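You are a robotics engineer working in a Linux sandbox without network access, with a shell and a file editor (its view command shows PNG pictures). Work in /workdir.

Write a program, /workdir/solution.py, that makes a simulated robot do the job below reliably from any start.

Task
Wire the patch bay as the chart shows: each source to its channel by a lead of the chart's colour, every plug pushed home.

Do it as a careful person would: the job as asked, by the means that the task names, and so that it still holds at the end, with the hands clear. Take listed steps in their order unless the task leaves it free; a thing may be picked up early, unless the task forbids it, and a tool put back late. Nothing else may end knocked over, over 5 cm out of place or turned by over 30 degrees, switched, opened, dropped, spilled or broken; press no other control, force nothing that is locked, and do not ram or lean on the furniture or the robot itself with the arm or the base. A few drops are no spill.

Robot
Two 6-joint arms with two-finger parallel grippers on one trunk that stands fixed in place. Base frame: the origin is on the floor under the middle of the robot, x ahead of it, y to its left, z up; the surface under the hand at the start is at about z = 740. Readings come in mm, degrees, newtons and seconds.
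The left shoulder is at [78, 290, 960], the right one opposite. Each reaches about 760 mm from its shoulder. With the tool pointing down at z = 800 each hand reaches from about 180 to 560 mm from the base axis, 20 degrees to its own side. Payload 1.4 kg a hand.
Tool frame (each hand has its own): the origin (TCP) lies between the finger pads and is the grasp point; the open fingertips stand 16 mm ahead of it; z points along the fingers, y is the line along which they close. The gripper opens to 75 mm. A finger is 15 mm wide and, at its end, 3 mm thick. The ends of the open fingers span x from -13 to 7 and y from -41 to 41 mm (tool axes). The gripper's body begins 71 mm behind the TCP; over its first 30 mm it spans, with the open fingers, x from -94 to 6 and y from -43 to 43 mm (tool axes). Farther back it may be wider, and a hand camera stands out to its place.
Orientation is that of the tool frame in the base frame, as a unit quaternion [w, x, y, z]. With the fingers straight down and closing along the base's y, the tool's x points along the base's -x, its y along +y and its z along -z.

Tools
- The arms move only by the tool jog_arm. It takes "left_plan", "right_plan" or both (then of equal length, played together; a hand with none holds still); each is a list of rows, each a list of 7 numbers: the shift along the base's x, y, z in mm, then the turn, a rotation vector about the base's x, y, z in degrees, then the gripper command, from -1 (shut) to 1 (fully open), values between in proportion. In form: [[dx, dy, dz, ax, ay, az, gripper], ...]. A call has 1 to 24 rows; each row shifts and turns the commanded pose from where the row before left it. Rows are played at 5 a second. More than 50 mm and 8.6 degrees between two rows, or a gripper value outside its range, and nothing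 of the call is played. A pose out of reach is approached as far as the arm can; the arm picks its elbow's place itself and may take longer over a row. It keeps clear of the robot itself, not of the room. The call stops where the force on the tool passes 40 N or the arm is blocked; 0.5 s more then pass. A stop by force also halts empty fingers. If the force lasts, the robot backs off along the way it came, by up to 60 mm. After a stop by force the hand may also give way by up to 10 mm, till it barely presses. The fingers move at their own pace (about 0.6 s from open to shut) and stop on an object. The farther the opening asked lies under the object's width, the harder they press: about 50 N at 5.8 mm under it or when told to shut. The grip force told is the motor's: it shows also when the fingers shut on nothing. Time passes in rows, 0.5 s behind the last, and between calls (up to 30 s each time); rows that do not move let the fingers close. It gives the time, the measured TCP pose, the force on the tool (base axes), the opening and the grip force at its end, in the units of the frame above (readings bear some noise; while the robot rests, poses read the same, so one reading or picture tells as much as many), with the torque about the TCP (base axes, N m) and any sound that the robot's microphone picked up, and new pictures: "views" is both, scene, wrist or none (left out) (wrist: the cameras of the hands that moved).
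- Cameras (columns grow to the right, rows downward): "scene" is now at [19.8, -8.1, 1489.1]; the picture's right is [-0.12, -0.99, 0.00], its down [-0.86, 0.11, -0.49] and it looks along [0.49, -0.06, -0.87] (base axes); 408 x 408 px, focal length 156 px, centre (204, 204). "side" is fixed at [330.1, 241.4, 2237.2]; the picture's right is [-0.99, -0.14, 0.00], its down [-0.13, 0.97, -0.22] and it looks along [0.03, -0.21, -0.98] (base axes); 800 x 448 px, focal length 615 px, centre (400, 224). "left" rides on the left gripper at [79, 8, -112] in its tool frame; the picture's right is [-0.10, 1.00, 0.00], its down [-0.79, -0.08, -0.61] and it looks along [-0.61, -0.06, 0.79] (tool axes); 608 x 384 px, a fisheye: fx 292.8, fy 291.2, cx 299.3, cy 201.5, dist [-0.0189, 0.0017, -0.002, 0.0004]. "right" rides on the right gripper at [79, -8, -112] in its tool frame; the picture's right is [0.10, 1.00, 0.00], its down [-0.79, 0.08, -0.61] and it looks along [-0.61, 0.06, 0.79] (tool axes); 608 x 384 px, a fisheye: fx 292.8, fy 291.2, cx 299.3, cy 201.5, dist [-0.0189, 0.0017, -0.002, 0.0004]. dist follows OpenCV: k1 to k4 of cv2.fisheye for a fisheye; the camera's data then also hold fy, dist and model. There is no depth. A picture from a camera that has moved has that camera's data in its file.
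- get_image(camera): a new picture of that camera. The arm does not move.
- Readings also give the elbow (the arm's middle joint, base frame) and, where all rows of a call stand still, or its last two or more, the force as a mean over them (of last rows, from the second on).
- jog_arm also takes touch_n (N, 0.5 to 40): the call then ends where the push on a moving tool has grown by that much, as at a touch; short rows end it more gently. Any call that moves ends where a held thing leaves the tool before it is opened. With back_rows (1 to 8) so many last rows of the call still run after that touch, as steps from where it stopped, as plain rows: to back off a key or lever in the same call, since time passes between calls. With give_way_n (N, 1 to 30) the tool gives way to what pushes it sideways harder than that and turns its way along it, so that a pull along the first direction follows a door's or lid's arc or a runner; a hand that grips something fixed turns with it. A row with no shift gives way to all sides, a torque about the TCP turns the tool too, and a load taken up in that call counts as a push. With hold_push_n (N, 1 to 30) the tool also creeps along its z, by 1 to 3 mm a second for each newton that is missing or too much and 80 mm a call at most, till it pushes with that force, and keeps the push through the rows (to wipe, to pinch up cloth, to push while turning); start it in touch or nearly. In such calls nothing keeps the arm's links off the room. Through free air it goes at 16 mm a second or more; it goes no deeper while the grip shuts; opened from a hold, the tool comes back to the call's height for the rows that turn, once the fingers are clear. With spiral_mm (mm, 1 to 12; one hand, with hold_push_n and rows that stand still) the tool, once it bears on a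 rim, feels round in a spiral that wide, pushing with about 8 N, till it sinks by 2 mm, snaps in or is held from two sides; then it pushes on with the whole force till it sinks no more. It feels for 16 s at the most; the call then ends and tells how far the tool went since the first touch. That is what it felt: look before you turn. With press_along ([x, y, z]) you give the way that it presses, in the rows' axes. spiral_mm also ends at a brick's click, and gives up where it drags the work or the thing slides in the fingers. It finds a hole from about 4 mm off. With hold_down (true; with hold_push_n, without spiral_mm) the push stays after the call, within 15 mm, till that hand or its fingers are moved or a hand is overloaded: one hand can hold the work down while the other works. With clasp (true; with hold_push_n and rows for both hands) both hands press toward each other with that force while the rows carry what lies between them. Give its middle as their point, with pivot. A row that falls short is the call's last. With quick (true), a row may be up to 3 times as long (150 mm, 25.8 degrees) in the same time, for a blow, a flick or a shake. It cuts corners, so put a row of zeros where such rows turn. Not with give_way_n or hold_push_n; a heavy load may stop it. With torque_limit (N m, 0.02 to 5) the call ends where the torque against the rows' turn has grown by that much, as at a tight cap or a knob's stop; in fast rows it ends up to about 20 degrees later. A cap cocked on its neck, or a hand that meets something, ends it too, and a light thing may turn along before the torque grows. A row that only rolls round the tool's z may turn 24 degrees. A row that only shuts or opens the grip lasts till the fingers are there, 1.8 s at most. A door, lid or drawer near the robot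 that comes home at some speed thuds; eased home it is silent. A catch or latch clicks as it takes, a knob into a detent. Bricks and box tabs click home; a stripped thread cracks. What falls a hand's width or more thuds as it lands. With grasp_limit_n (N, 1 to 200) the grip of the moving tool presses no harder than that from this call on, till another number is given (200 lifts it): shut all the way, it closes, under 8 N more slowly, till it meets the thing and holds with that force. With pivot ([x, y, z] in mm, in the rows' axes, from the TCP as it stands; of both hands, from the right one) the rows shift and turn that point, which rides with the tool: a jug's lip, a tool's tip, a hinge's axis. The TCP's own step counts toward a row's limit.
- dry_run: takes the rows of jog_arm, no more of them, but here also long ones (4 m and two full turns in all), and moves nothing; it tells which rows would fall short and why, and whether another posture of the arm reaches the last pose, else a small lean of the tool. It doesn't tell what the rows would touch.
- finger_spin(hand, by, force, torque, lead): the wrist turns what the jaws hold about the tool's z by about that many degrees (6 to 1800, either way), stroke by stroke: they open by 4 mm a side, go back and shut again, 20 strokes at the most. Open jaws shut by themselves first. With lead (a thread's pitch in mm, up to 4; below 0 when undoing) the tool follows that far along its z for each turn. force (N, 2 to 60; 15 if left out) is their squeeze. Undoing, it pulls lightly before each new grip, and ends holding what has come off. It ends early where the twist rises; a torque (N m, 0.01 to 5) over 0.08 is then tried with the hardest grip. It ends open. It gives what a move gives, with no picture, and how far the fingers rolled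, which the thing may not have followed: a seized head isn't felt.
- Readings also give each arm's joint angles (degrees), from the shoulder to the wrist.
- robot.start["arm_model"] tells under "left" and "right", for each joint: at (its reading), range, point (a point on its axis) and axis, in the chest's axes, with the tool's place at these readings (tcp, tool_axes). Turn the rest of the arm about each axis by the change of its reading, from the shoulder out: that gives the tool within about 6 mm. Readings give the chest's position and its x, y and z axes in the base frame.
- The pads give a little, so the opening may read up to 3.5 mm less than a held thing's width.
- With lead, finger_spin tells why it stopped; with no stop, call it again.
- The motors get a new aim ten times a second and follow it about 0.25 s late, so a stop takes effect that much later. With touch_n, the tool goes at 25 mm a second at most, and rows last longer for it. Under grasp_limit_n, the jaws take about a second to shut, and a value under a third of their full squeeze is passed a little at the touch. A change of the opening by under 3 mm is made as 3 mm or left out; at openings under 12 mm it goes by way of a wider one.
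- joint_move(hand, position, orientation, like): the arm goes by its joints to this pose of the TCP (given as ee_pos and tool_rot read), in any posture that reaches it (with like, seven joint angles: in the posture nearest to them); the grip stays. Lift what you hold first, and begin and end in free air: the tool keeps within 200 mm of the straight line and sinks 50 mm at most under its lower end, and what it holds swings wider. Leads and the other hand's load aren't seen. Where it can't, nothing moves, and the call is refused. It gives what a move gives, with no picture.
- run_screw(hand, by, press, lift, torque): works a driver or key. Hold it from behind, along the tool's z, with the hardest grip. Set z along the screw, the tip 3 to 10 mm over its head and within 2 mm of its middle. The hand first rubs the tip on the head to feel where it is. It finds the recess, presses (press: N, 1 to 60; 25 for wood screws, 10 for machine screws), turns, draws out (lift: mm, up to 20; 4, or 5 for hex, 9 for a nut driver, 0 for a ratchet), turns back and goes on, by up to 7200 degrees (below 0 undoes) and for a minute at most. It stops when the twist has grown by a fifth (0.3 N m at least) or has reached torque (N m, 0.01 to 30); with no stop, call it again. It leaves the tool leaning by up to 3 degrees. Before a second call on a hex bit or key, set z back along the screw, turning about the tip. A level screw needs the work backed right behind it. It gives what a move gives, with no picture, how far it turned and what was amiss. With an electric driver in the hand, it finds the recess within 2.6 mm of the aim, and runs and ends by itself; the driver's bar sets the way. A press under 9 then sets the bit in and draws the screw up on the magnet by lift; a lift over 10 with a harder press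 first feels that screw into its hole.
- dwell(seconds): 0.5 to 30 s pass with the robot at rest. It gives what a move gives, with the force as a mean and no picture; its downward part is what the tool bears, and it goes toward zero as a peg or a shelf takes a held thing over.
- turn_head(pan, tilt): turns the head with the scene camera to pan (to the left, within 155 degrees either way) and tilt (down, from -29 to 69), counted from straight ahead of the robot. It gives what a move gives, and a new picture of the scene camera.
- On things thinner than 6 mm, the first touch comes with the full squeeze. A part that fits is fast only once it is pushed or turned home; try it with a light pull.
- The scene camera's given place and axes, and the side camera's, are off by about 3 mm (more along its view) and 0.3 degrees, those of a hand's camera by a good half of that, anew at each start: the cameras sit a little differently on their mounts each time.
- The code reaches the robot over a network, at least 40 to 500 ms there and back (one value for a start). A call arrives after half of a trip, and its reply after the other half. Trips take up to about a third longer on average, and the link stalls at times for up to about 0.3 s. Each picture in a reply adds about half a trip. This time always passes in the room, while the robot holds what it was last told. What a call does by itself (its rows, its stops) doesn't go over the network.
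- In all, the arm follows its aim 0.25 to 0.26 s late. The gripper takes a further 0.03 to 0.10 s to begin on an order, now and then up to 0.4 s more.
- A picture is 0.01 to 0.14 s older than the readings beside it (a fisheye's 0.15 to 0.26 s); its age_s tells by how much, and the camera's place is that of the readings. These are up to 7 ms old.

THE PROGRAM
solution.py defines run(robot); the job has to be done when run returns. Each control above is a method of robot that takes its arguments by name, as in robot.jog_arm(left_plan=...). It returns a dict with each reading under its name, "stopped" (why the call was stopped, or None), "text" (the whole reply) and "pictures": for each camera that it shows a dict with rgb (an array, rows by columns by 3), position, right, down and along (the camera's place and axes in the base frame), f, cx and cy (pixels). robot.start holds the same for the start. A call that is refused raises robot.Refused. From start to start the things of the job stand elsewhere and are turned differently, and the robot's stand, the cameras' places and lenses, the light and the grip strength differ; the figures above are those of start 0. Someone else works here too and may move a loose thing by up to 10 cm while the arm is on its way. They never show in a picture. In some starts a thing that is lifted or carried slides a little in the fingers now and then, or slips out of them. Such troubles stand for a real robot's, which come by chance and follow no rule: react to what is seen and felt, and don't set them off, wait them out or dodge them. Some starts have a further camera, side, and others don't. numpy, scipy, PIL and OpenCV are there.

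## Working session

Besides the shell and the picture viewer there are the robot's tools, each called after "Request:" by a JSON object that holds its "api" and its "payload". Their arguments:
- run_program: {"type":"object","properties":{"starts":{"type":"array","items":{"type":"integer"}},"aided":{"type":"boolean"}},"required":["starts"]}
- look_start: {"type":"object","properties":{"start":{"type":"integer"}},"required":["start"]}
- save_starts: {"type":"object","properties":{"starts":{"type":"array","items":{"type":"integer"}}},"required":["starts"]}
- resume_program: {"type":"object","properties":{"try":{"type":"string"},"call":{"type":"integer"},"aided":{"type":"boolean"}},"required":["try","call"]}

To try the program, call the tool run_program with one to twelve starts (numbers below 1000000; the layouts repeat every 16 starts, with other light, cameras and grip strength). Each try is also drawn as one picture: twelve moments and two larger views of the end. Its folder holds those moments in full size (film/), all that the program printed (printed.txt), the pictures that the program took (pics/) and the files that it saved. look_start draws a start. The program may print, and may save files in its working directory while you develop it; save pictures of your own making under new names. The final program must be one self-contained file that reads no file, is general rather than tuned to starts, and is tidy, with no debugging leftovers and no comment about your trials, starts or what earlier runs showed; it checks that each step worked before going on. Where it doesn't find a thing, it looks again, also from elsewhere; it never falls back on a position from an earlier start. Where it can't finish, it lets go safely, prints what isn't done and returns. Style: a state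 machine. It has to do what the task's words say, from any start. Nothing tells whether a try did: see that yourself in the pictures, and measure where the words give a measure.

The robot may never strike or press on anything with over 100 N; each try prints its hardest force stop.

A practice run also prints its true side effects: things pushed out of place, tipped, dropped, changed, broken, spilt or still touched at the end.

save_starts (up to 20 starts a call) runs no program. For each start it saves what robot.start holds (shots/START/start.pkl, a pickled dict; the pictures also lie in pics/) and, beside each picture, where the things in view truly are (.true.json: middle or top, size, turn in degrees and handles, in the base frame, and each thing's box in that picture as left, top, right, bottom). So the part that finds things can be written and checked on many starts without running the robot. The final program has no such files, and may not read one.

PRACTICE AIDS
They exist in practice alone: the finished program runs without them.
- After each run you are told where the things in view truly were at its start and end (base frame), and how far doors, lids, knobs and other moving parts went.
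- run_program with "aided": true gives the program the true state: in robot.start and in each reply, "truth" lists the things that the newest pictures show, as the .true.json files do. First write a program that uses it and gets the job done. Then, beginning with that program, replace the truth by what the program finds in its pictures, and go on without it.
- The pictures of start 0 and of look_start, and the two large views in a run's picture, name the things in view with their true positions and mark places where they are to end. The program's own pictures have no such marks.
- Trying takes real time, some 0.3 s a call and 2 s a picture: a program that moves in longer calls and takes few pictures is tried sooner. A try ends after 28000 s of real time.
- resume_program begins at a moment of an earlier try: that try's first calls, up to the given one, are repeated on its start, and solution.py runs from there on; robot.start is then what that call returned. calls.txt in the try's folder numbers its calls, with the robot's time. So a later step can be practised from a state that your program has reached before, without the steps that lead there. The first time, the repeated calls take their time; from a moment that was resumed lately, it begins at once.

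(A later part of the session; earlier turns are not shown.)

```bash
cd /workdir && wc -l src/* && cat src/j_plan.py
```

```text
   201 src/a_base.py
   367 src/b_arm.py
   125 src/c_plug.py
   161 src/d_bay.py
   164 src/e_table.py
    51 src/f_chart.py
    93 src/g_grip.py
   151 src/h_cell.py
   357 src/i_fitter.py
   272 src/j_plan.py
   385 src/k_job.py
  2327 total


# ---------------------------------------------------------------------------
# Planning
# ---------------------------------------------------------------------------

Hold = collections.namedtuple("Hold", "cost arm plug grip")     # without a grip, the lead has to be shifted first
Move = collections.namedtuple("Move", "cost lead stance hold landing")
NO_HOLD = Hold(np.inf, None, None, None)
NO_MOVE = Move(np.inf, None, None, None, None)


def cheapest(options, default=None):
    return min(options, key=lambda option: option[0], default=default)


def nearness(a, b, reach):
    """From 0, for sets of points that keep `reach` apart as seen from above, to 1 where they touch."""
    return 1 - cdist(a[:, :2], b[:, :2]).min(initial=reach) / reach


def clash(new, old):
    """What it costs to lay one lead where another lies: plugs get buried, lie on cords or can be mixed up."""
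    plugs, others = new.plug_points, old.plug_points
    if not old.plugs:
        return 16 * nearness(plugs, old.cord, 70) ** 2      # fingers that reach under a finished wire catch it
    return (12 * nearness(new.points, others, 36) + 8 * nearness(plugs, old.cord, 55) ** 2
            + 3 * nearness(new.cord, old.cord, 25) + 2 * (new.colour == old.colour) * nearness(plugs, others, 90))


class Planner(Fitter):
    """Chooses the next move.

    One lead is wired at a time: while its first plug goes in, the other is laid on a free part of
    the table, to be picked up next. A plug in a source's jack bars the straight way to the channel
    beneath, which the hand then reaches leaning to a side where the sources are still empty.
    """

    # Rolls of the hand, what they cost, and how many sources on that side they need empty at a channel.
    ROLLS = ((0, 0.0, 0), (22, 0.4, 1), (-22, 0.4, 1), (47, 1.2, 2), (-47, 1.2, 2))
    # Landings of the free plug: its x, its y from the first jack, its yaw, and how far its cord then draws it back.
    LANDINGS = ((-112, 200, 62, 56), (-124, 105, 60, -22))
    SHIFT_COST = 7.0

    def __init__(self, robot):
        super().__init__(robot)
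        self.chart = []
        self.dropped = set()        # wires that have been given up
        self.table = None           # the outline of where things have been seen to lie
        self.failed_holds = []
        self.failed_stances = collections.Counter()
        self.known_stances = {}

    def wires_with(self, plugs):
        """The wires that have so many of their plugs in."""
        return [wire for wire in self.chart
                if sum(jack in self.filled for jack in wire.jacks) == plugs and wire not in self.dropped]

    def wire_of(self, jack):
        return next(wire for wire in self.chart if jack in wire.jacks)

    @property
    def loops(self):
        return [self.loop(wire) for wire in self.wires_with(2)]

    def loose(self, colour):
        """The loose leads of a colour, the surest first."""
        leads = [lead for lead in self.leads if lead.colour == colour and lead.jack is None]
        return sorted((lead for lead in leads if len(lead.plugs) == 2 or lead.plugs[0].quality > 0.7 and len(lead.cord) > 8),
                      key=lambda lead: -sum(plug.quality for plug in lead.plugs))

    def wanted(self, colour):
        return sum(wire.colour == colour for wire in self.wires_with(0))

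    def note_table(self):
        corners = self.bay([(x, y, 0) for x in (-150, BAY_DEPTH) for y in (-BAY_LENGTH / 2, BAY_LENGTH / 2)])
        self.table = ConvexHull(np.vstack([corners] + [lead.points for lead in self.leads if len(lead.plugs) == 2])[:, :2])

    def brink(self, lead):
        """What it costs to lay a lead's plugs beyond where the table is known to be."""
        beyond = lead.plug_points[:, :2] @ self.table.equations[:, :2].T + self.table.equations[:, 2]
        return (max(beyond.max(), 0) / 20) ** 2

    # -- what the arms can do

    def try_stance(self, arm, jack, roll, cost, neighbours):
        """The stance with a roll at a jack, or None if the arm can't take it while the other holds the bay."""
        column, side, empty = jack % COLUMNS, int(np.sign(roll)), set()
        if jack >= COLUMNS:
            empty = {column + side * step for step in range(int(neighbours > 1), neighbours + 1)} & set(range(COLUMNS))
        stance = Stance(cost, arm, jack, roll, frozenset(empty))
        poses = [self.at_jack(USUAL_HOLD, stance, depth, self.bay) for depth in (-22, 30, 12)]
        room = min(map(arm.room, poses + [self.over_jack(USUAL_HOLD, stance)]))
        spare = arm.room(self.at_jack(USUAL_HOLD, stance, 45, self.bay))        # a sagging arm has further to reach
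        if min(room, spare) < 1 or not self.hold_pose(arm.fellow, jack, poses[-1]):
            return None
        joints = arm.chain.solve(poses[-1])
        aim = joints + arm.give(joints, 24 * self.bay.axes[:, 0], poses[-1](USUAL_HOLD.tip))
        if np.any((aim < arm.chain.low + 3) | (aim > arm.chain.high - 3)):
            return None
        cost += 2 * max(1 - room / 10, 0) + 3 * max(1 - spare / 18, 0)
        if neighbours > 1 and jack >= COLUMNS:
            cost += 0.8 * (side * (self.wire_of(column).jacks[1] - jack) > 0)       # the cord from above runs that way
        return stance._replace(cost=cost)

    def stances(self, jack, filled):
        """The stances at a jack that are open while some jacks are filled, best first."""
        key = (jack, self.bay)
        if key not in self.known_stances:
            tried = (self.try_stance(arm, jack, *roll) for arm in self.arms for roll in self.ROLLS)
            self.known_stances[key] = list(filter(None, tried))
        return sorted((stance._replace(cost=stance.cost + 1.5 * self.failed_stances[stance[1:]])
                       for stance in self.known_stances[key] if stance.empty.isdisjoint(filled)), key=lambda stance: stance.cost)

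    def surroundings(self, plug):
        """Points of the other plugs and the cords round a plug."""
        parts = [NOWHERE]
        for lead in self.leads + self.loops:
            parts.append(lead.cord[np.linalg.norm(lead.cord - plug.boot, axis=1) > 25] if plug in lead.plugs else lead.cord)
            parts += [np.linspace(other.boot, other.tip, 12) + side * np.cross(UP, other.axis)
                      for other in lead.plugs if other is not plug for side in (-5, 5)]
        points = np.vstack(parts)
        return points[np.linalg.norm((points - plug.centre)[:, :2], axis=1) < 70]

    def best_hold(self, arm, plug, grips, around=NOWHERE):
        """The best of some grips for a plug on the table."""
        best = NO_HOLD
        for grip in grips:
            if grip.cost >= best.cost:
                break
            pose = grip.on(plug)
            room = arm.room(pose)
            if room < 2 or arm.room(self.hover(pose)) < 0 or self.hand_clearance(pose) < 6:
                continue
            cost = grip.cost + max(1 - room / 10, 0) + 2 * np.clip(1 - finger_clearance(plug, grip, around) / 6, 0, 1.5)
            cost += sum(0.7 + 1.5 * (old.grip is grip) for old in self.failed_holds if old.arm is arm and old.plug.gap(plug) < 25)
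            best = cheapest([best, Hold(cost, arm, plug, grip)])
        return best

    def plugging_hold(self, arm, plug, around=NOWHERE):
        """The best way for an arm to take a plug so that it can be plugged in."""
        across = np.clip((100 - arm.side * plug.centre[1]) / 50, 0, 6)
        failed = sum(old.arm is arm and old.grip is None and old.plug.gap(plug) < 60 for old in self.failed_holds)
        shift = Hold(self.SHIFT_COST + across + 4 * failed, arm, plug, None)
        return cheapest([self.best_hold(arm, plug, PLUGGING_GRIPS, around), shift])

    def holds(self, lead):
        """The best holds on a loose lead for each arm and side of the landing; the cord's bend should face that side."""
        holds = collections.defaultdict(lambda: NO_HOLD if lead.plugs else Hold(self.SHIFT_COST, None, None, None))
        for (plug, other), arm in itertools.product(zip(lead.plugs, lead.plugs[::-1]), self.arms):
            hold, bend = self.plugging_hold(arm, plug, self.surroundings(plug)), np.cross(plug.axis, other.centre - plug.centre)[2]
            for side in (1, -1):
                cost = hold.cost + (side * bend <= 0) + 2 * (other is plug)
                holds[arm, side] = cheapest([holds[arm, side], hold._replace(cost=cost)])
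        return holds

    # -- the order of work

    def second_move(self, lead):
        """The move that brings the free plug of a lead in a jack to its own jack."""
        plug, jack = lead.plugs[0], sum(self.wire_of(lead.jack).jacks) - lead.jack
        holds = {arm: self.plugging_hold(arm, plug, self.surroundings(plug)) for arm in self.arms}
        return cheapest((Move(stance.cost + holds[stance.arm].cost, lead, stance, holds[stance.arm], None)
                         for stance in self.stances(jack, self.filled)), NO_MOVE)

    def first_move(self):
        """The move that begins the cheapest order of all the wires that are left."""
        stock = []
        for colour in COLOURS:
            known = self.loose(colour)
            known = known[:max(sum(len(lead.plugs) == 2 for lead in known), self.wanted(colour))]
            stock += known + [Lead(colour, []) for _ in range(self.wanted(colour) - len(known))]
        holds, loops = {lead: self.holds(lead) for lead in stock}, {wire: self.loop(wire) for wire in self.chart}

        @functools.cache
        def landing(jack, side, shape):
            """A landing, the arms that can make it, what it costs each arm to pick up, and how it clashes."""
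            (x, y, yaw, drawn), wire = shape, self.wire_of(jack)
            y = JACKS[jack, 1] + side * y
            x += np.interp(abs(y), (BAY_LENGTH / 2 - 30, BAY_LENGTH / 2 + 30), (0, 22))     # further from the table's edge
            plug = Plug(wire.colour, self.bay([x, y, PLUG_RADIUS]), self.bay.axes @ heading(side * yaw))
            lying = [Plug(plug.colour, plug.centre - (drawn + swing) * plug.axis, heading(plug.yaw + side * swing))
                     for swing in (-12, 4, 20)]
            half = self.half_plugged(jack, lying[1])
            picks = {arm: self.brink(half) + np.mean([self.plugging_hold(arm, each).cost for each in lying]) for arm in self.arms}
            clashes = {lead: max(clash(half, lead), clash(loops[wire], lead)) for lead in stock}
            clashes.update({other: clash(half, loops[other]) for other in self.chart})
            return plug, [arm for arm in self.arms if self.hanging(arm, USUAL_HOLD, plug.tip, 35)], picks, clashes

        stances = functools.cache(self.stances)

        @functools.cache
        def routes(wires):
            """The ways to do one of the wires that are left, whichever lead is used."""
            done = [wire for wire in self.chart if wire not in wires and wire not in self.dropped]
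            filled, found = frozenset(self.filled).union(*(wire.jacks for wire in done)), []
            for wire, order, side, shape in itertools.product(wires, (1, -1), (1, -1), self.LANDINGS):
                first, second = wire.jacks[::order]
                plug, able, picks, clashes = landing(first, side, shape)
                cost = min((stance.cost + picks[stance.arm] for stance in stances(second, filled | {first})), default=np.inf)
                best = {stance.arm: stance for stance in stances(first, filled)[::-1] if stance.arm in able}
                if best and cost < np.inf:
                    found.append((cost + sum(clashes[other] for other in done), wire, side, plug, clashes, best.values()))
            return found

        @functools.cache
        def plan(wires, leads):
            best = NO_MOVE if wires else NO_MOVE._replace(cost=0.0)
            for cost, wire, side, plug, clashes, options in routes(wires):
                cost += sum(map(clashes.get, leads))
                for lead in leads:
                    if lead.colour == wire.colour:
                        rest = cost - clashes[lead] + plan(wires - {wire}, leads - {lead}).cost
                        for stance in options:
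                            hold = holds[lead][stance.arm, side]
                            if rest + stance.cost + hold.cost < best.cost:
                                best = Move(rest + stance.cost + hold.cost, lead, stance, hold, plug)
            return best

        return plan(frozenset(self.wires_with(0)), frozenset(stock))

    # -- shifting a lead to where it can be taken

    def spots(self, lead, taken, taker):
        """Ways to lay a lead, best first, in which an arm can pick up the plug by which it was taken.

        Its other end stays where it is if the cord allows that; if not, a loose lead is laid along the lane.
        """
        others, spots = [other for other in self.leads + self.loops if other is not lead], []
        ends = [plug for plug in lead.plugs if plug is not taken]
        end = jack_plug(self.bay, lead.jack, lead.colour) if lead.jack is not None else (ends or [None])[0]
        places = [(x, y) for x in (-135, -115, -95) for y in range(-420, 421, 30)]
        places += [(x, side * y) for x in range(-60, 141, 40) for y in range(270, 421, 30) for side in (1, -1)]
        for (x, y), yaw in itertools.product(places, range(-120, 121, 20)):
            plug = Plug(lead.colour, self.bay([x, y, PLUG_RADIUS]), self.bay.axes @ heading(yaw))
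            alone = Lead(lead.colour, [plug])
            if (end is not None and np.linalg.norm(plug.boot - 60 * plug.axis - end.boot + 60 * end.axis) < 140
                    and not nearness(alone.points, Lead(lead.colour, [end]).points, 28)):
                laid, cost = Lead(lead.colour, [plug], cord_between(plug, end), lead.jack), 0.0
            elif lead.jack is None and abs(yaw) >= 40 and x <= -100:
                back = -np.sign(yaw)
                last = Plug(lead.colour, self.bay([self.LANE + 10, y + back * 290, PLUG_RADIUS]), back * self.bay.axes[:, 1])
                laid, cost = Lead(lead.colour, [plug, last], cord_between(plug, last)), 2.0
            else:
                continue
            pose = PLUGGING_GRIPS[0].on(plug)
            room = min(taker.room(pose), taker.room(self.hover(pose)))
            if room > 3 and self.hand_clearance(pose) > 12:
                cost += sum(clash(alone, other) + (0.5 if other.plugs else 0.04) * clash(laid, other) for other in others)
                spots.append((cost + self.brink(laid) + 2 * max(1 - room / 15, 0) + plug.gap(taken) / 400, laid))
        return sorted(spots, key=lambda spot: spot[0])

    def best_spot(self, arm, held, spots):
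        """The first of the spots that an arm can serve with a plug held so."""
        for cost, laid in spots:
            pose = pose_for(held, laid.plugs[0])
            if (min(arm.room(pose), arm.room(pose.nudged(45 * UP))) > 3 and self.hand_clearance(pose) > 12
                    and all(self.hanging(arm, held, last.tip, 35) for last in laid.plugs[1:])):
                return cost, laid
        return np.inf, None

    def hold_for_shift(self, move):
        """The best way to take a lead so that it can be laid down again within better reach."""
        holds = []
        for plug in move.lead.plugs:
            spots = self.spots(move.lead, plug, move.stance.arm)
            for arm, flipped in itertools.product(self.arms, (False, True)):
                grips = [grip for grip in PLAIN_GRIPS if (abs(grip.swing) > 90) == flipped]
                hold = self.best_hold(arm, plug, grips, self.surroundings(plug))
                if hold.grip:
                    holds.append(hold._replace(cost=hold.cost + self.best_spot(arm, hold.grip.held(plug.colour), spots)[0]))
        return cheapest(holds, NO_HOLD)
```

```bash
cd /workdir && cat src/b_arm.py
```

```text
# ---------------------------------------------------------------------------
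# Arms
# ---------------------------------------------------------------------------

class Setback(Exception):
    """A step did not work; the job looks again and plans anew."""


class Snag(Setback):
    """A hand has caught a cord that holds it back."""


class Chain:
    """An arm's kinematics, from the model that the robot gives."""

    USED = [0, 1, 3, 4, 5, 6]       # of the seven angles in a reading, one never moves

    def __init__(self, start, hand):
        model = start["arm_model"][hand]
        chest = Frame(start["chest position"], np.array(start["chest axes"], float).T)
        self.zero = np.array(model["at"], float)[self.USED]
        self.low, self.high = np.array(model["range"], float)[self.USED].T
        self.points = chest(model["point"])[self.USED]
        self.hinges = unit(np.array(model["axis"], float)[self.USED] @ chest.axes.T)
        u, _, v = np.linalg.svd(chest.axes @ np.array(model["tool_axes"], float).T)
        self.tool = Frame(chest(model["tcp"]), u @ v)

    def links(self, joints):
        """The tool's pose, and each joint's point and axis."""
        rotation, shift = np.eye(3), np.zeros(3)
        points, hinges = np.empty((6, 3)), np.empty((6, 3))
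        for i in range(6):
            points[i], hinges[i] = rotation @ self.points[i] + shift, rotation @ self.hinges[i]
            step = turn(hinges[i] * (joints[i] - self.zero[i]))
            rotation, shift = step @ rotation, step @ (shift - points[i]) + points[i]
        return Frame(shift, rotation) @ self.tool, points, hinges

    def pose(self, joints):
        return self.links(joints)[0]

    def jacobian(self, joints, point=None):
        """Shift of a point on the tool (mm) and turn of the tool (degrees) per degree of each joint."""
        tool, points, hinges = self.links(joints)
        lever = (tool.origin if point is None else point) - points
        return np.vstack([np.radians(np.cross(hinges, lever).T), hinges.T])

    def solve(self, pose):
        """Joint angles, elbow up, for a tool pose; None if it is too far. Limits are not checked.

        The first joint swings the arm's plane, the next three bend in it, and the last two meet
        in the wrist, so the angles follow in closed form.
        """
        def swing(hinge, a, b):
            return np.degrees(np.arctan2(hinge @ np.cross(a, b), a @ b - (a @ hinge) * (b @ hinge)))

        p, h, change = self.points, self.hinges, pose @ self.tool.inverse
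        wrist = p[5] + h[5] * ((p[4] - p[5]) @ h[5])
        goal = change(wrist)
        first = swing(h[0], wrist - p[0], goal - p[0])
        back = turn(-first * h[0])
        rotation, goal = back @ change.axes, back @ (goal - p[0]) + p[0]
        last = rotation @ h[5]
        if abs(last @ h[1]) > 0.9995:
            return None
        sideways = unit(np.cross(last, h[1])) * np.sign(np.cross(h[5], h[1]) @ h[4])
        pitch = swing(h[1], h[4], sideways)
        level = turn(pitch * h[1])
        fifth = swing(h[4], h[5], level.T @ last)
        sixth = swing(h[5], h[4], (level @ turn(fifth * h[4])).T @ rotation @ h[4])
        upper, fore, reach = (v - h[1] * (v @ h[1]) for v in (
            p[2] - p[1], p[3] - p[2], goal - level @ (wrist - p[3]) - p[1]))
        cosine = (reach @ reach - upper @ upper - fore @ fore) / (2 * np.linalg.norm(upper) * np.linalg.norm(fore))
        if abs(cosine) > 1:
            return None
        bend = swing(h[1], upper, fore)
        third = np.sign(bend) * np.degrees(np.arccos(cosine)) - bend
        second = swing(h[1], upper + turn(third * h[1]) @ fore, reach)
        senses = np.sign(h[1:4] @ h[1])
        return wrap(self.zero + [first, *(senses * [second, third, pitch - second - third]), fifth, sixth])

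    def polish(self, joints, pose):
        """Joint angles that meet a pose exactly, from angles that nearly do."""
        for _ in range(2):
            tool = self.pose(joints)
            error = np.concatenate([pose.origin - tool.origin, turn_vector(pose.axes @ tool.axes.T)])
            joints = joints + np.linalg.lstsq(self.jacobian(joints), error, rcond=1e-4)[0]
        return joints


def gap(a, b):
    """Distance (mm) and angle (degrees) between two poses."""
    return np.linalg.norm(b.origin - a.origin), np.linalg.norm(turn_vector(b.axes @ a.axes.T))


class Arm:
    """One soft arm, steered in joint angles so that friction, backlash and give can be made up for."""

    STIFFNESS = np.array([80.0, 80.0, 80.0, 10.0, 10.0, 10.0])      # N m per radian
    FRICTION = np.array([0.48, 1.1, 0.88, 0.8, 0.64, 0.54])         # degrees that a moving joint lags
    BACKLASH = np.array([0.15, 0.1, 0.05, 0.55, 0.6, 1.4])          # degrees that a link trails its motor
    MARGINS = np.array([[4.0, 4.0, 30.0, 4.0, 6.0, 4.0],            # degrees kept from the joints' lower limits
                        [4.0, 4.0, 10.0, 4.0, 6.0, 4.0]])           # and from their upper ones
    LAST_ROOM = -2.5                                                # how far corrections may eat into them
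    CORD_REACH = 220.0                                              # a caught cord is taut before a hand has gone so far
    MOST_LAG = (176.0, 34.0)                                        # a little more counts as a blocked arm
    GIRTHS = np.repeat([68.0, 68.0, 52.0, 40.0, 52.0], 6)           # room that the robot keeps round the skeleton

    def __init__(self, robot, hand):
        self.robot, self.hand, self.side = robot, hand, 1 if hand == "left" else -1
        self.fellow = None          # the other arm
        self.chain = Chain(robot.start, hand)
        self.offsets = np.zeros(6)
        self.lags = np.array([-self.FRICTION, self.FRICTION])
        self.aim = self.reading = self.chain.polish(self.chain.zero, self.read_pose(robot.start))
        self.sense = np.zeros(6)
        self.force = 0.0
        self.trail = []             # the aims since the fingers were down among the cords, while one may hang on them
        self.opening = self.width = robot.start[hand + "_grip_width"]
        self.mount = None
        self.view = None
        self.gripped = None         # where a plug was meant to sit in the fingers, in the tool's frame
        self.held = None            # where it was last seen to sit

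    # -- where the arm is

    def read_pose(self, reply):
        w, x, y, z = reply[self.hand + "_tool_rot"]
        return Frame(reply[self.hand + "_ee_pos"], Rotation.from_quat([x, y, z, w]).as_matrix())

    @property
    def joints(self):
        """The best guess of the true joint angles."""
        return self.reading + self.offsets - self.BACKLASH * np.tanh((self.aim - self.reading) / 0.3)

    @property
    def pose(self):
        return self.chain.pose(self.joints)

    def room(self, pose):
        """Degrees that all joints have to spare in a pose; below zero if it lies beyond the arm.

        Each 2 mm between the hand's camera and the robot's own stand count as a degree.
        """
        joints = self.chain.solve(pose)
        if joints is None:
            return -90.0
        joints, (x, _, z) = joints - self.offsets, pose(CAMERA)
        spare = np.array([joints - self.chain.low, self.chain.high - joints]) - self.MARGINS
        return float(min(spare.min(), (x - np.interp(z, (880, 910), (202, 158))) / 2))

    def solve(self, pose, spare=0.0):
        """True joint angles for a pose, or None if it lies beyond the arm."""
        return self.chain.polish(self.chain.solve(pose), pose) if self.room(pose) > spare else None

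    def nearest(self, pose):
        """True joint angles that come as close to a pose as the arm can."""
        def miss(joints):
            tool = self.chain.pose(joints)
            return np.concatenate([tool.origin - pose.origin, 2 * turn_vector(tool.axes @ pose.axes.T)])

        low, high = [self.chain.low, self.chain.high] + self.offsets + [[1], [-1]] * (self.MARGINS + self.LAST_ROOM)
        return least_squares(miss, self.joints, bounds=(np.minimum(low, self.joints - 0.1), np.maximum(high, self.joints + 0.1))).x

    @property
    def strained(self):
        """Whether something pulls on the hand; the soft wrist tells of a sideways pull sooner than the force does."""
        return self.force > 12.5 or self.force > 6 and abs(self.aim - self.reading)[4] > 5.5

    def radial(self, point):
        """The yaw in which the arm reaches a point without turning its wrist."""
        return yaw_of(point - self.chain.points[0])

    def skeleton(self, joints):
        """Points along the forearm, the hand and the camera's bracket."""
        pose, (_, _, elbow, pitch, _, wrist), _ = self.chain.links(joints)
        palm = pose([-30, 0, -60])
        ends = ((elbow, pitch), (pitch, wrist), (wrist, palm), (palm, pose.origin), (wrist, pose(CAMERA)))
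        return np.vstack([np.linspace(a, b, 6) for a, b in ends])

    def distance(self, joints, others):
        """How much room is left between this arm and its fellow."""
        return (cdist(self.skeleton(joints), self.fellow.skeleton(others)) - np.add.outer(self.GIRTHS, self.GIRTHS)).min()

    def give(self, joints, force, point=None):
        """Degrees by which the motors must aim past the joints to bear with a pure force on a point of the tool."""
        return np.degrees(np.degrees(self.chain.jacobian(joints, point)[:3]).T @ force / 1000 / self.STIFFNESS)

    def way(self, direction):
        """Degrees of each joint per mm of straight travel."""
        return np.linalg.solve(self.chain.jacobian(self.joints), np.concatenate([unit(direction), np.zeros(3)]))

    # -- talking to the robot

    def take(self, reply):
        """Note what a reply tells of this arm. After a stop, both arms aim at where they are."""
        read = self.read_pose(reply)
        self.reading = self.chain.polish(np.array(reply[self.hand + "_joint angles"], float)[Chain.USED], read)
        self.width = reply[self.hand + "_grip_width"]
        self.force = np.linalg.norm(reply[self.hand + "_wrist_force"])
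        if reply["stopped"]:
            self.aim = self.reading
        picture = reply["pictures"].get(self.hand)
        if picture is not None:
            if self.mount is None:
                u, _, v = np.linalg.svd(np.array([picture[k] for k in ("right", "down", "along")], float).T)
                self.mount = read.inverse @ Frame(picture["position"], u @ v)
            self.view = View(picture, self.pose @ self.mount)
            self.view.mask_hand(self.mount, self.width)

    def send(self, aims, look):
        """Play one call, with a row for each aim."""
        aims = [self.aim] + aims
        poses, grip = [self.chain.pose(aim) for aim in aims], float(np.clip(self.opening / 37.5 - 1, -1, 1))
        rows = [[*np.round([*(b.origin - a.origin), *turn_vector(b.axes @ a.axes.T)], 6).tolist(), grip]
                for a, b in zip(poses, poses[1:])]
        reply = self.robot.jog_arm(**{self.hand + "_plan": rows}, **({"views": "wrist"} if look else {}))
        self.aim = aims[-1]
        short = re.search(r"out of reach.*\(row (\d+): ([^;]*); short by ([\d.]+) mm", reply["text"])
        if short:
            row = int(short[1])
            missing = min(float(short[3]) / (gap(poses[row - 1], poses[row])[0] + 1e-6), 1)
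            self.aim = aims[row] + missing * (aims[row - 1] - aims[row])
        self.take(reply)
        self.fellow.take(reply)
        if reply["stopped"] or short:
            raise Setback(f"the {self.hand} arm: {reply['stopped'] or short[2]}")

    def play(self, aims, rest=1, look=False, opening=None):
        """Send the motors through these aims, one a row, and wait `rest` rows."""
        if opening is not None:
            self.opening = opening
        rows = [self.aim]
        for aim in aims:
            distance, angle = gap(self.chain.pose(rows[-1]), self.chain.pose(aim))
            rows += list(np.linspace(rows[-1], aim, int(max(distance / 44, angle / 7.5)) + 2)[1:])
        rows = rows[1:] + rows[-1:] * (rest + look)
        calls = -(-len(rows) // 24)
        for call in range(calls):
            self.send(rows[call * len(rows) // calls:(call + 1) * len(rows) // calls], look and call == calls - 1)

    def trim(self, lag, spread):
        """In free air the motors lag by about so much; take anything more as an error in the reckoned aim.

        A nearly straight arm tells too little for that; gives whether the aim was checked.
        """
        bent = self.reading[2] > self.chain.low[2] + 55
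        if bent:
            self.aim = self.reading + np.clip(self.aim - self.reading, lag - spread * self.FRICTION, lag + spread * self.FRICTION)
        return bent

    def grip(self, opening, look=False):
        self.play([], rest=4, look=look, opening=opening)

    # -- moving

    def paced(self, path, speed):
        """Joint angles along a path, one set a row, easing in and out."""
        poses = [self.chain.pose(joints) for joints in path]
        costs = [max(distance / speed, angle / min(7.0, speed / 4), np.abs(b - a).max() / 9)
                 for (distance, angle), a, b in zip(map(gap, poses, poses[1:]), path, path[1:])]
        marks = np.concatenate([[0], np.cumsum(costs)])
        count = int(np.ceil(marks[-1])) + 2
        paces = np.minimum(np.minimum(np.arange(1, count + 1) / 2, (np.arange(count, 0, -1) / 3) ** 1.5), 1)
        stations = np.cumsum(paces) / paces.sum() * marks[-1]
        return np.array([np.interp(stations, marks, column) for column in np.transpose(path)]).T

    def aims_for(self, targets):
        """Motor aims that bring the links to these true angles against friction and backlash."""
        aims, here = [], self.joints
        for target in targets:
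            moving = np.abs(target - here) > 0.04
            self.sense = np.where(moving, np.sign(target - here), self.sense)
            here = np.where(moving, target, here)
            lag = np.where(self.sense > 0, self.lags[1], self.lags[0]) * np.abs(self.sense)
            aims.append(target - self.offsets + self.sense * self.BACKLASH + lag)
        return aims

    def line(self, start, end):
        """Joint angles along a straight line, leaving out what is beyond reach on the way."""
        first, last = angles_of(start.axes), angles_of(end.axes)
        count = int(max(np.linalg.norm(end.origin - start.origin) / 25, np.abs(last - first).max() / 8)) + 1
        poses = [Frame(start.origin + share * (end.origin - start.origin), attitude(*(first + share * (last - first))))
                 for share in np.linspace(0, 1, count + 1)[1:]]
        return [self.solve(pose, self.LAST_ROOM) for pose in poses if self.room(pose) > self.LAST_ROOM]

    def feel_way(self, aims, **options):
        """Play aims; if the hand is then held back, take it back along its trail."""
        self.play(aims, **options)
        self.trail += aims
        if self.strained:
            self.play([])
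        if self.strained:
            trail, self.trail = self.trail, self.trail[:1]
            self.play(trail[::-1])
            raise Snag(f"the {self.hand} hand has caught a cord")
        if gap(self.chain.pose(self.trail[0]), self.chain.pose(self.aim))[0] > self.CORD_REACH:
            self.trail = []

    def follow(self, *poses, speed=40.0, **options):
        """Go in straight lines through poses, as far as they are within reach; in short steps while a cord may catch."""
        path = [self.joints] * 2
        for start, end in zip((self.pose,) + poses, poses):
            path += self.line(start, end)
        if self.room(poses[-1]) <= self.LAST_ROOM:
            path.append(self.nearest(poses[-1]))
        aims = self.aims_for(self.paced(path, speed))
        while self.trail:
            places = np.array([self.chain.pose(aim).origin for aim in [self.aim] + aims])
            count = max(np.sum(np.cumsum(np.linalg.norm(np.diff(places, axis=0), axis=1)) < 62), 1)
            if count >= len(aims) - 1:
                return self.feel_way(aims, **options)
            self.feel_way(aims[:count], rest=0)
            aims = aims[count:]
        self.play(aims, **options)

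    def move(self, *poses, **options):
        """Follow poses to the last one, which has to be within reach."""
        if self.room(poses[-1]) < self.LAST_ROOM:
            raise Setback(f"the {self.hand} arm can't reach {np.round(poses[-1].origin)}")
        self.follow(*poses, **options)

    def settle(self, pose, direction, run=8.0, **options):
        """Come to a pose exactly, by a run-up in which every joint already turns as it will next."""
        target, self.trail = self.solve(pose, self.LAST_ROOM), []
        if target is None:
            raise Setback(f"the {self.hand} arm can't reach {np.round(pose.origin)}")
        way = np.linalg.solve(self.chain.jacobian(target), np.concatenate([unit(direction), np.zeros(3)]))
        sense = np.where(way < 0, -1.0, 1.0)
        back = target - run * way - sense * (0.1 + 0.3 * self.FRICTION + 0.3 * self.BACKLASH)
        there = list(self.paced([self.joints, back], 25.0)[1:])
        ahead = [back + share * (target - back) for share in (0.0, 0.35, 0.65, 0.85, 0.95, 1.0)]
        self.play(self.aims_for(there + ahead), **options)
        if self.trim(sense * self.FRICTION, 1.0):
            self.lags[(sense > 0).astype(int), np.arange(6)] = self.aim - self.reading

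    def bounded(self, give):
        """As much of a give as the robot allows."""
        here = self.chain.pose(self.reading)
        for share in 0.985 ** np.arange(90):
            aim = self.reading + share * give
            if (np.all(np.array(gap(here, self.chain.pose(aim))) < self.MOST_LAG)
                    and np.all((aim > self.chain.low + 2) & (aim < self.chain.high - 2))):
                break
        return share * give

    def press(self, force, point, advance=0.0, wiggle=0.0, rows=4, **options):
        """Bear with a pure force on a point of the tool, expecting it to yield by `advance` mm.

        With a wiggle, the tool then circles about that point by so many degrees, which frees a canted pin.
        """
        way = self.way(force)
        give = self.bounded(self.give(self.joints, force, point) + advance * way + np.where(way > 0, self.lags[1], self.lags[0]))
        aims = list(np.linspace(self.aim, self.reading + give, rows + 1)[1:])
        if wiggle:
            across = unit(np.cross(UP, force))
            turns = np.hstack([np.zeros((2, 3)), wiggle * np.array([across, np.cross(unit(force), across)])])
            swings = np.linalg.solve(self.chain.jacobian(self.joints, point), turns.T)
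            aims += [self.reading + self.bounded(give + size * swings @ heading(45 * row)[:2])
                     for row, size in enumerate([0.5] + [1] * 8 + [0.5, 0])]
        self.play(aims, **options)

    def relax(self, **options):
        """Stop bearing on anything."""
        for rows in (5, 1):
            self.play(np.linspace(self.aim, self.reading, rows + 1)[1:], **(options if rows == 1 else {"rest": 0}))
```

```bash
cd /workdir && cat src/k_job.py
```

```text
# ---------------------------------------------------------------------------
# The job, as a state machine
# ---------------------------------------------------------------------------

State = enum.Enum("State", "FIND_BAY READ_CHART SEARCH PLAN PICK CARRY SHIFT ENTER SEAT CHECK REGRIP "
                           "INSPECT RECOVER FINISH FIND_MATE UNPLUG UNHOOK SHOVE")


class Job(Planner):
    """Each state is a method that does one step, checks it and names the next state."""

    PLUGGED = (State.SEAT, State.CHECK, State.SHOVE, State.REGRIP, State.UNPLUG)    # the hand is at a plug in a jack
    HANDLING = (State.PICK, State.CARRY, State.SHIFT, State.ENTER) + PLUGGED
    MOST_SETBACKS = 70
    MOST_TRIES = 12                 # moves toward one jack
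    # Places in the bay's frame from which the table is searched: first these, then those of the next row.
    SEARCH_POINTS = (((-110, -80), (-130, -320), (20, -340), (170, -340), (-110, 110), (-130, 320), (20, 340), (170, 340)),
                     ((-60, -440), (100, -450), (260, -320), (-170, -180), (-170, 200), (-60, 480), (100, 480), (260, 340)))

    def __init__(self, robot):
        super().__init__(robot)
        self.state = State.FIND_BAY
        self.failed_state = None
        self.setbacks = 0
        self.counts = collections.Counter()
        self.current = None         # the move that is under way
        self.shifting = False
        self.mates = {}             # where the free plug of a lead in a jack is expected
        self.arm = self.right
        self.stance = None          # how the jack that is being worked on is reached

    def run(self):
        while self.state is not State.FINISH:
            try:
                self.state = getattr(self, self.state.name.lower() + "_state")()
            except (Setback, self.arm.robot.Refused) as setback:
                print(f"{self.state.name}: {setback}")
                self.setbacks += 1
                if self.state not in (State.RECOVER, State.UNHOOK):
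                    self.failed_state = self.state
                self.state = State.UNHOOK if isinstance(setback, Snag) else State.RECOVER
                if self.setbacks >= self.MOST_SETBACKS + 10:
                    self.state = State.FINISH
        self.finish()

    def again(self, *what):
        """Count one more try at something."""
        self.counts[what] += 1
        return self.counts[what]

    # -- getting to know the place

    def find_bay_state(self):
        if self.again("bay") > 4:
            return State.FINISH
        self.find_bay()
        self.calibrate()
        return State.READ_CHART

    def read_chart_state(self):
        if self.again("chart") > 3:
            return State.FINISH
        readings = []
        for view in self.chart_views():
            chart = read_chart(view, self.bay)
            if chart is not None and chart in readings:
                self.chart = chart
                return State.SEARCH
            readings.append(chart)
        raise Setback("no two pictures of the chart gave the same reading")

    def all_found(self):
        return all(sum(len(lead.plugs) == 2 for lead in self.loose(colour)) >= self.wanted(colour) for colour in COLOURS)

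    def search_state(self):
        """Look over the table, and again at every plug that was seen without its fellow."""
        turn_by = (0, 35, -35)[(self.again("search") - 1) % 3]
        for points in self.SEARCH_POINTS:
            for x, y in points:
                if self.all_found():
                    break
                self.survey(self.bay([x, y, 0]), yaw=turn_by)
            for lead in sorted(self.leads, key=lambda lead: -lead.plugs[0].quality):
                for yaw in (turn_by, turn_by + 40):
                    if lead in self.leads and lead.jack is None and len(lead.plugs) == 1 and not self.all_found():
                        self.survey(lead.plugs[0].boot - 25 * lead.plugs[0].axis, yaw=yaw)
        if self.table is None:
            self.note_table()
        return State.PLAN

    @property
    def lone_jack(self):
        """The filled jack of a wire that has only one of its plugs in, if there is one."""
        return next((jack for wire in self.wires_with(1) for jack in wire.jacks if jack in self.filled), None)

    def find_mate_state(self):
        """Find the free plug of the lead that is in a jack: a plug of its colour that wasn't lying there before."""
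        jack = self.lone_jack
        colour, anchor = self.filled[jack], jack_plug(self.bay, jack, self.filled[jack])
        expected = self.mates.get(jack, self.bay([self.LANE, JACKS[jack, 1], 0]))
        self.leads = [lead for lead in self.leads if lead.jack != jack]
        before = list(self.leads)
        lane = [self.bay([self.LANE, JACKS[jack, 1] + y, 0]) for y in (0, 200, -200)]
        lane.sort(key=lambda point: np.linalg.norm(point - expected))
        for yaw, point in [(0, expected), (35, expected), (-35, expected)] + list(itertools.product((0, 35, -35), lane)):
            self.survey(point, self.arm if yaw == 0 else None, yaw)
            found = []
            for lead in self.leads:
                for plug in lead.plugs:
                    if (lead.jack is None and lead.colour == colour and plug.gap(anchor) < CORD_LENGTH + 50
                            and not any(old.has(plug) and len(old.plugs) + (old.jack is not None) == 2 for old in before)):
                        doubt = np.linalg.norm(plug.centre - expected) / 100 + 4 * (1 - plug.quality) + 2 * (len(lead.plugs) - 1)
                        found.append((doubt, lead, plug))
            doubt, lead, plug = cheapest(found, (np.inf, None, None))
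            if doubt < (2.2 if point is expected else 4.5):
                self.leads = [old for old in self.leads if old is not lead] + [self.half_plugged(jack, plug)]
                return State.PLAN
        print(f"FIND_MATE: the other plug of the lead in {jack_name(jack)} doesn't show")
        return State.UNPLUG

    # -- choosing

    def plan_state(self):
        jack = self.lone_jack
        wires = self.wires_with(0) if jack is None else [self.wire_of(jack)]
        if not wires or self.setbacks >= self.MOST_SETBACKS:
            return State.INSPECT
        halves = [lead for lead in self.leads if lead.jack == jack is not None]
        if jack is not None and not halves:
            return State.FIND_MATE
        move = self.second_move(halves[0]) if halves else self.first_move()
        if move.lead is None:
            self.dropped.add(min(wires, key=lambda wire: len(self.stances(wire.jacks[1], self.filled))))
            return State.PLAN
        tries = self.again("move", move.stance.jack)
        if tries > self.MOST_TRIES:
            self.dropped.add(self.wire_of(move.stance.jack))
            return State.PLAN
        if halves and tries > self.MOST_TRIES // 2 and not self.counts["unplug", jack]:
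            return State.UNPLUG
        if not move.lead.plugs:
            self.again("move", move.stance.jack)
            return State.SEARCH
        self.shifting, self.failed_state = move.hold.grip is None, None
        self.current = move._replace(hold=self.hold_for_shift(move)) if self.shifting else move
        if np.isinf(self.current.hold.cost):
            self.failed_holds.append(move.hold)
            self.forget(move.lead)
            return State.PLAN
        self.arm, self.stance = self.current.hold.arm, move.stance
        return State.PICK

    def forget(self, lead, point=None):
        """Drop what is known of a lead, and look for it where it was or near a point."""
        self.leads = [other for other in self.leads if other is not lead]
        self.look_for(lead.jack, lead.plug_points.mean(0) if point is None else point)

    def look_for(self, jack, point):
        """Look near a point for a loose lead, or note to look there for the free plug of the lead in a jack."""
        if jack in self.filled:
            self.mates[jack] = point
            return
        for yaw in (0, 35):
            self.survey(point, yaw=yaw)
            if self.all_found():
                break

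    # -- moving a plug

    def pick_state(self):
        lead, (_, arm, plug, grip) = self.current.lead, self.current.hold
        raised = nearness(Lead(plug.colour, [plug]).points, self.surroundings(plug), 9) > 0
        self.travel(arm, self.hover(grip.on(plug)), look=True, opening=grip.opening)
        for reach in (18, 9, 9):
            found = self.see_lying(arm, plug, raised, reach)
            surprise = found.gap(plug) + abs(wrap(found.yaw - plug.yaw))
            plug.centre, plug.axis = found.centre, found.axis
            if min(arm.room(grip.on(plug)), arm.room(self.hover(grip.on(plug))) + 1) < arm.LAST_ROOM + 1.5:
                return State.PLAN
            if surprise < 18:
                break
            arm.move(self.hover(grip.on(plug)), look=True)
        self.pick(arm, plug, grip)
        self.leads = [other for other in self.leads if other is not lead]
        if self.shifting:
            return State.SHIFT
        slid = abs((arm.held.centre - USUAL_HOLD.centre) @ USUAL_HOLD.axis)
        if bite(arm.held) < 1.2 or slid > 8.5 or arm.held.axis @ USUAL_HOLD.axis < np.cos(np.radians(13)):
            raise Setback(f"the {plug.colour} plug sits badly in the fingers")
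        return State.CARRY

    def carry_state(self):
        arm, move = self.arm, self.current
        end = self.over_jack(arm.held, move.stance)
        if move.lead.jack is None:
            self.current = move._replace(lead=Lead(move.lead.colour, [move.hold.plug]))
            self.carry(arm, move.lead.points.mean(0), move.landing.tip)
            self.lay(arm, move.landing, end, look=True)
            self.mates[move.stance.jack] = move.landing.centre
        else:
            self.bring(arm, end, look=True)
        return State.ENTER

    def shift_state(self):
        """Lay the held lead down where the arm that is to plug it in can take it well."""
        arm, (_, lead, stance, hold, _) = self.arm, self.current
        _, laid = self.best_spot(arm, arm.held, self.spots(lead, hold.plug, stance.arm))
        if laid is None:
            raise Setback("there is no place to lay the lead")
        above = pose_for(arm.held, laid.plugs[0]).nudged(45 * UP)
        if len(laid.plugs) == 2:
            self.carry(arm, lead.points.mean(0) if len(lead.cord) else arm.pose(arm.held.boot), laid.plugs[1].tip)
            self.lay(arm, laid.plugs[1], above, rest=0)
        else:
            self.bring(arm, above, rest=0)
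        self.put_down(arm, laid.plugs[0])
        self.leads = [other for other in self.leads if other is not lead]
        if lead.jack is None:
            self.survey(laid.points.mean(0))
        self.look_for(lead.jack, laid.plugs[0].centre)
        return State.PLAN

    # -- plugging in

    def enter_state(self):
        self.enter(self.stance)
        return State.SEAT

    def seat_state(self):
        self.seat(self.stance, self.counts["seat", self.stance.jack])
        return State.CHECK

    def check_state(self):
        """Let go and see whether the plug is home: from the side if there is doubt, else as the hand last saw it."""
        stance, depth = self.stance, None
        arm, jack, wire = stance.arm, stance.jack, self.wire_of(stance.jack)
        if arm.held is not None:
            self.release(stance)
            self.see_bay(arm, anew=True)
            depth = self.depth_seen(arm.view, jack, wire.colour)
        if stance.roll or not depth or depth < self.SURE_DEPTH:
            for aside in (110, -110, 45, -45):
                self.view_jack(stance, aside)
                seen = self.depth_seen(arm.view, jack, wire.colour)
                if seen is not None:
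                    depth = seen
                    break
        if depth == 0:
            self.filled.pop(jack, None)
            print(f"CHECK: {jack_name(jack)} is empty")
            self.look_for(sum(wire.jacks) - jack, self.bay([-80, JACKS[jack, 1], 0]))
            return State.PLAN
        self.filled[jack], self.depths[jack] = wire.colour, depth or self.depths[jack]
        if self.depths[jack] < self.SURE_DEPTH and self.again("seat", jack) <= (7 if self.depths[jack] < self.HOME_DEPTH else 3):
            return State.SHOVE if self.counts["seat", jack] % 2 else State.REGRIP
        return State.PLAN

    def shove_state(self):
        self.shove(self.stance, self.counts["seat", self.stance.jack])
        return State.CHECK

    def regrip_state(self):
        self.regrip(self.stance)
        return State.SEAT

    def unplug_state(self):
        """Pull out a plug whose fellow can't be found or taken, so that its lead can be laid down anew."""
        jack = self.lone_jack
        colour, stances = self.filled[jack], self.stances(jack, self.filled)
        if not stances or self.again("unplug", jack) > 2:
            self.dropped.add(self.wire_of(jack))
            return State.PLAN
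        self.stance = stance = stances[0]
        self.arm = stance.arm
        self.regrip(stance)
        self.pull(stance)
        self.back_off(stance)
        del self.filled[jack]
        self.leads = [lead for lead in self.leads if lead.jack != jack]
        plug = self.arm.held.moved(self.arm.pose)
        self.current = Move(0.0, Lead(colour, [plug]), stance, Hold(0.0, self.arm, plug, PLUGGING_GRIPS[0]), None)
        return State.SHIFT

    def inspect_state(self):
        """Look at all the plugs once more, and go back to any that doesn't seem to be home."""
        if self.again("inspect") > 4:
            return State.FINISH
        readings = collections.defaultdict(list)
        for column in range(0, COLUMNS, 2):
            for stance in self.stances(column, ())[:1]:
                self.view_jack(stance)
                for jack, colour in self.filled.items():
                    depth = self.depth_seen(stance.arm.view, jack, colour) if abs(jack % COLUMNS - column) <= 3 else None
                    if depth is not None:
                        readings[jack].append(depth)
        middles = {jack: sorted(depths)[len(depths) // 2] for jack, depths in readings.items() if len(depths) > 1}
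        for jack, depth in middles.items():
            if depth < max(self.HOME_DEPTH, np.median(list(middles.values())) - 1.5):
                if depth < self.HOME_DEPTH - 1.5:
                    self.depths[jack] = depth
                for stance in self.stances(jack, self.filled)[:1]:
                    if self.again("revisit", jack) <= 2:
                        self.arm, self.stance = stance.arm, stance
                        return State.CHECK
        return State.FINISH

    # -- setbacks and the end

    def unhook_state(self):
        """A hand that caught a cord is back down where it did so: let go, and slide the fingers out from under it."""
        arm = next(arm for arm in self.arms if arm.trail)
        self.counts["move", self.stance.jack] += 2
        arm.held = None
        arm.grip(30.0)
        swerve = (0, 25, -25)[self.again("unhook") % 3 - 1]
        arm.follow(arm.pose.nudged(arm.pose.axes @ [0, swerve, -80]), speed=15)
        return State.RECOVER

    def recover_state(self):
        """Get the hands free of whatever they bear on, and go on from what is true now."""
        arm, failed = self.arm, self.failed_state
        if failed not in self.HANDLING:
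            return failed
        if self.holder is not None:
            self.let_go_bay()
        else:
            arm.relax()
        if failed in self.PLUGGED:
            self.release(self.stance)
            return State.CHECK
        move, holding = self.current, arm.held is not None and arm.width > 9
        jack = move.stance.jack
        self.failed_holds.append(move.hold)
        if holding and failed is State.ENTER:
            self.failed_stances[move.stance[1:]] += 1
            self.back_off(move.stance)
            if self.again("enter", jack) % 2:
                arm.move(self.over_jack(arm.held, move.stance), look=True)
                return State.ENTER
        if holding and failed is not State.SHIFT:
            return State.SHIFT
        if holding and self.again("drop", self.counts["move", jack], jack) <= 2:
            self.drop_gently(arm)
        where = arm.pose(move.hold.grip.held("red").boot) * [1, 1, 0] + TABLE_Z * UP
        arm.held = None
        arm.grip(max(arm.opening, 26.0))
        arm.follow(arm.pose.nudged(max(TABLE_Z + 120 - arm.pose.origin[2], 0) * UP), speed=20, rest=0)
        self.forget(move.lead, None if failed is State.PICK else where)
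        return State.PLAN

    def drop_gently(self, arm):
        """Lower the held plug to the table in the lane, and let go."""
        y = self.bay.inverse(arm.pose.origin)[1]
        for yaw in sorted(range(-180, 180, 20), key=lambda yaw: abs(wrap(yaw - yaw_of(arm.pose.axes @ arm.held.axis)))):
            spot = Plug(arm.held.colour, self.bay([self.LANE, y, PLUG_RADIUS]), heading(yaw))
            pose = pose_for(arm.held, spot)
            if arm.room(pose) > 0 and self.hand_clearance(pose) > 6:
                return self.put_down(arm, spot)

    def finish(self):
        """Leave both hands clear, and tell what isn't done."""
        for arm in self.arms:
            try:
                arm.relax()
                if arm.held is not None and self.failed_state in self.PLUGGED:
                    self.release(self.stance)
                elif arm.held is not None:
                    self.drop_gently(arm)
                self.step_aside(arm)
            except (Setback, arm.robot.Refused) as setback:
                print(f"FINISH: {setback}")
        faults = [] if self.chart else ["the bay and its chart couldn't be read"]
        for wire in self.chart:
            for jack in wire.jacks:
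                if jack not in self.filled:
                    faults.append(f"{jack_name(jack)} lacks its {wire.colour} plug")
                elif self.depths[jack] < self.HOME_DEPTH:
                    faults.append(f"the plug in {jack_name(jack)} isn't home")
        print("Not done: " + "; ".join(faults) if faults else "The bay is wired as the chart shows.")


def run(robot):
    Job(robot).run()
```

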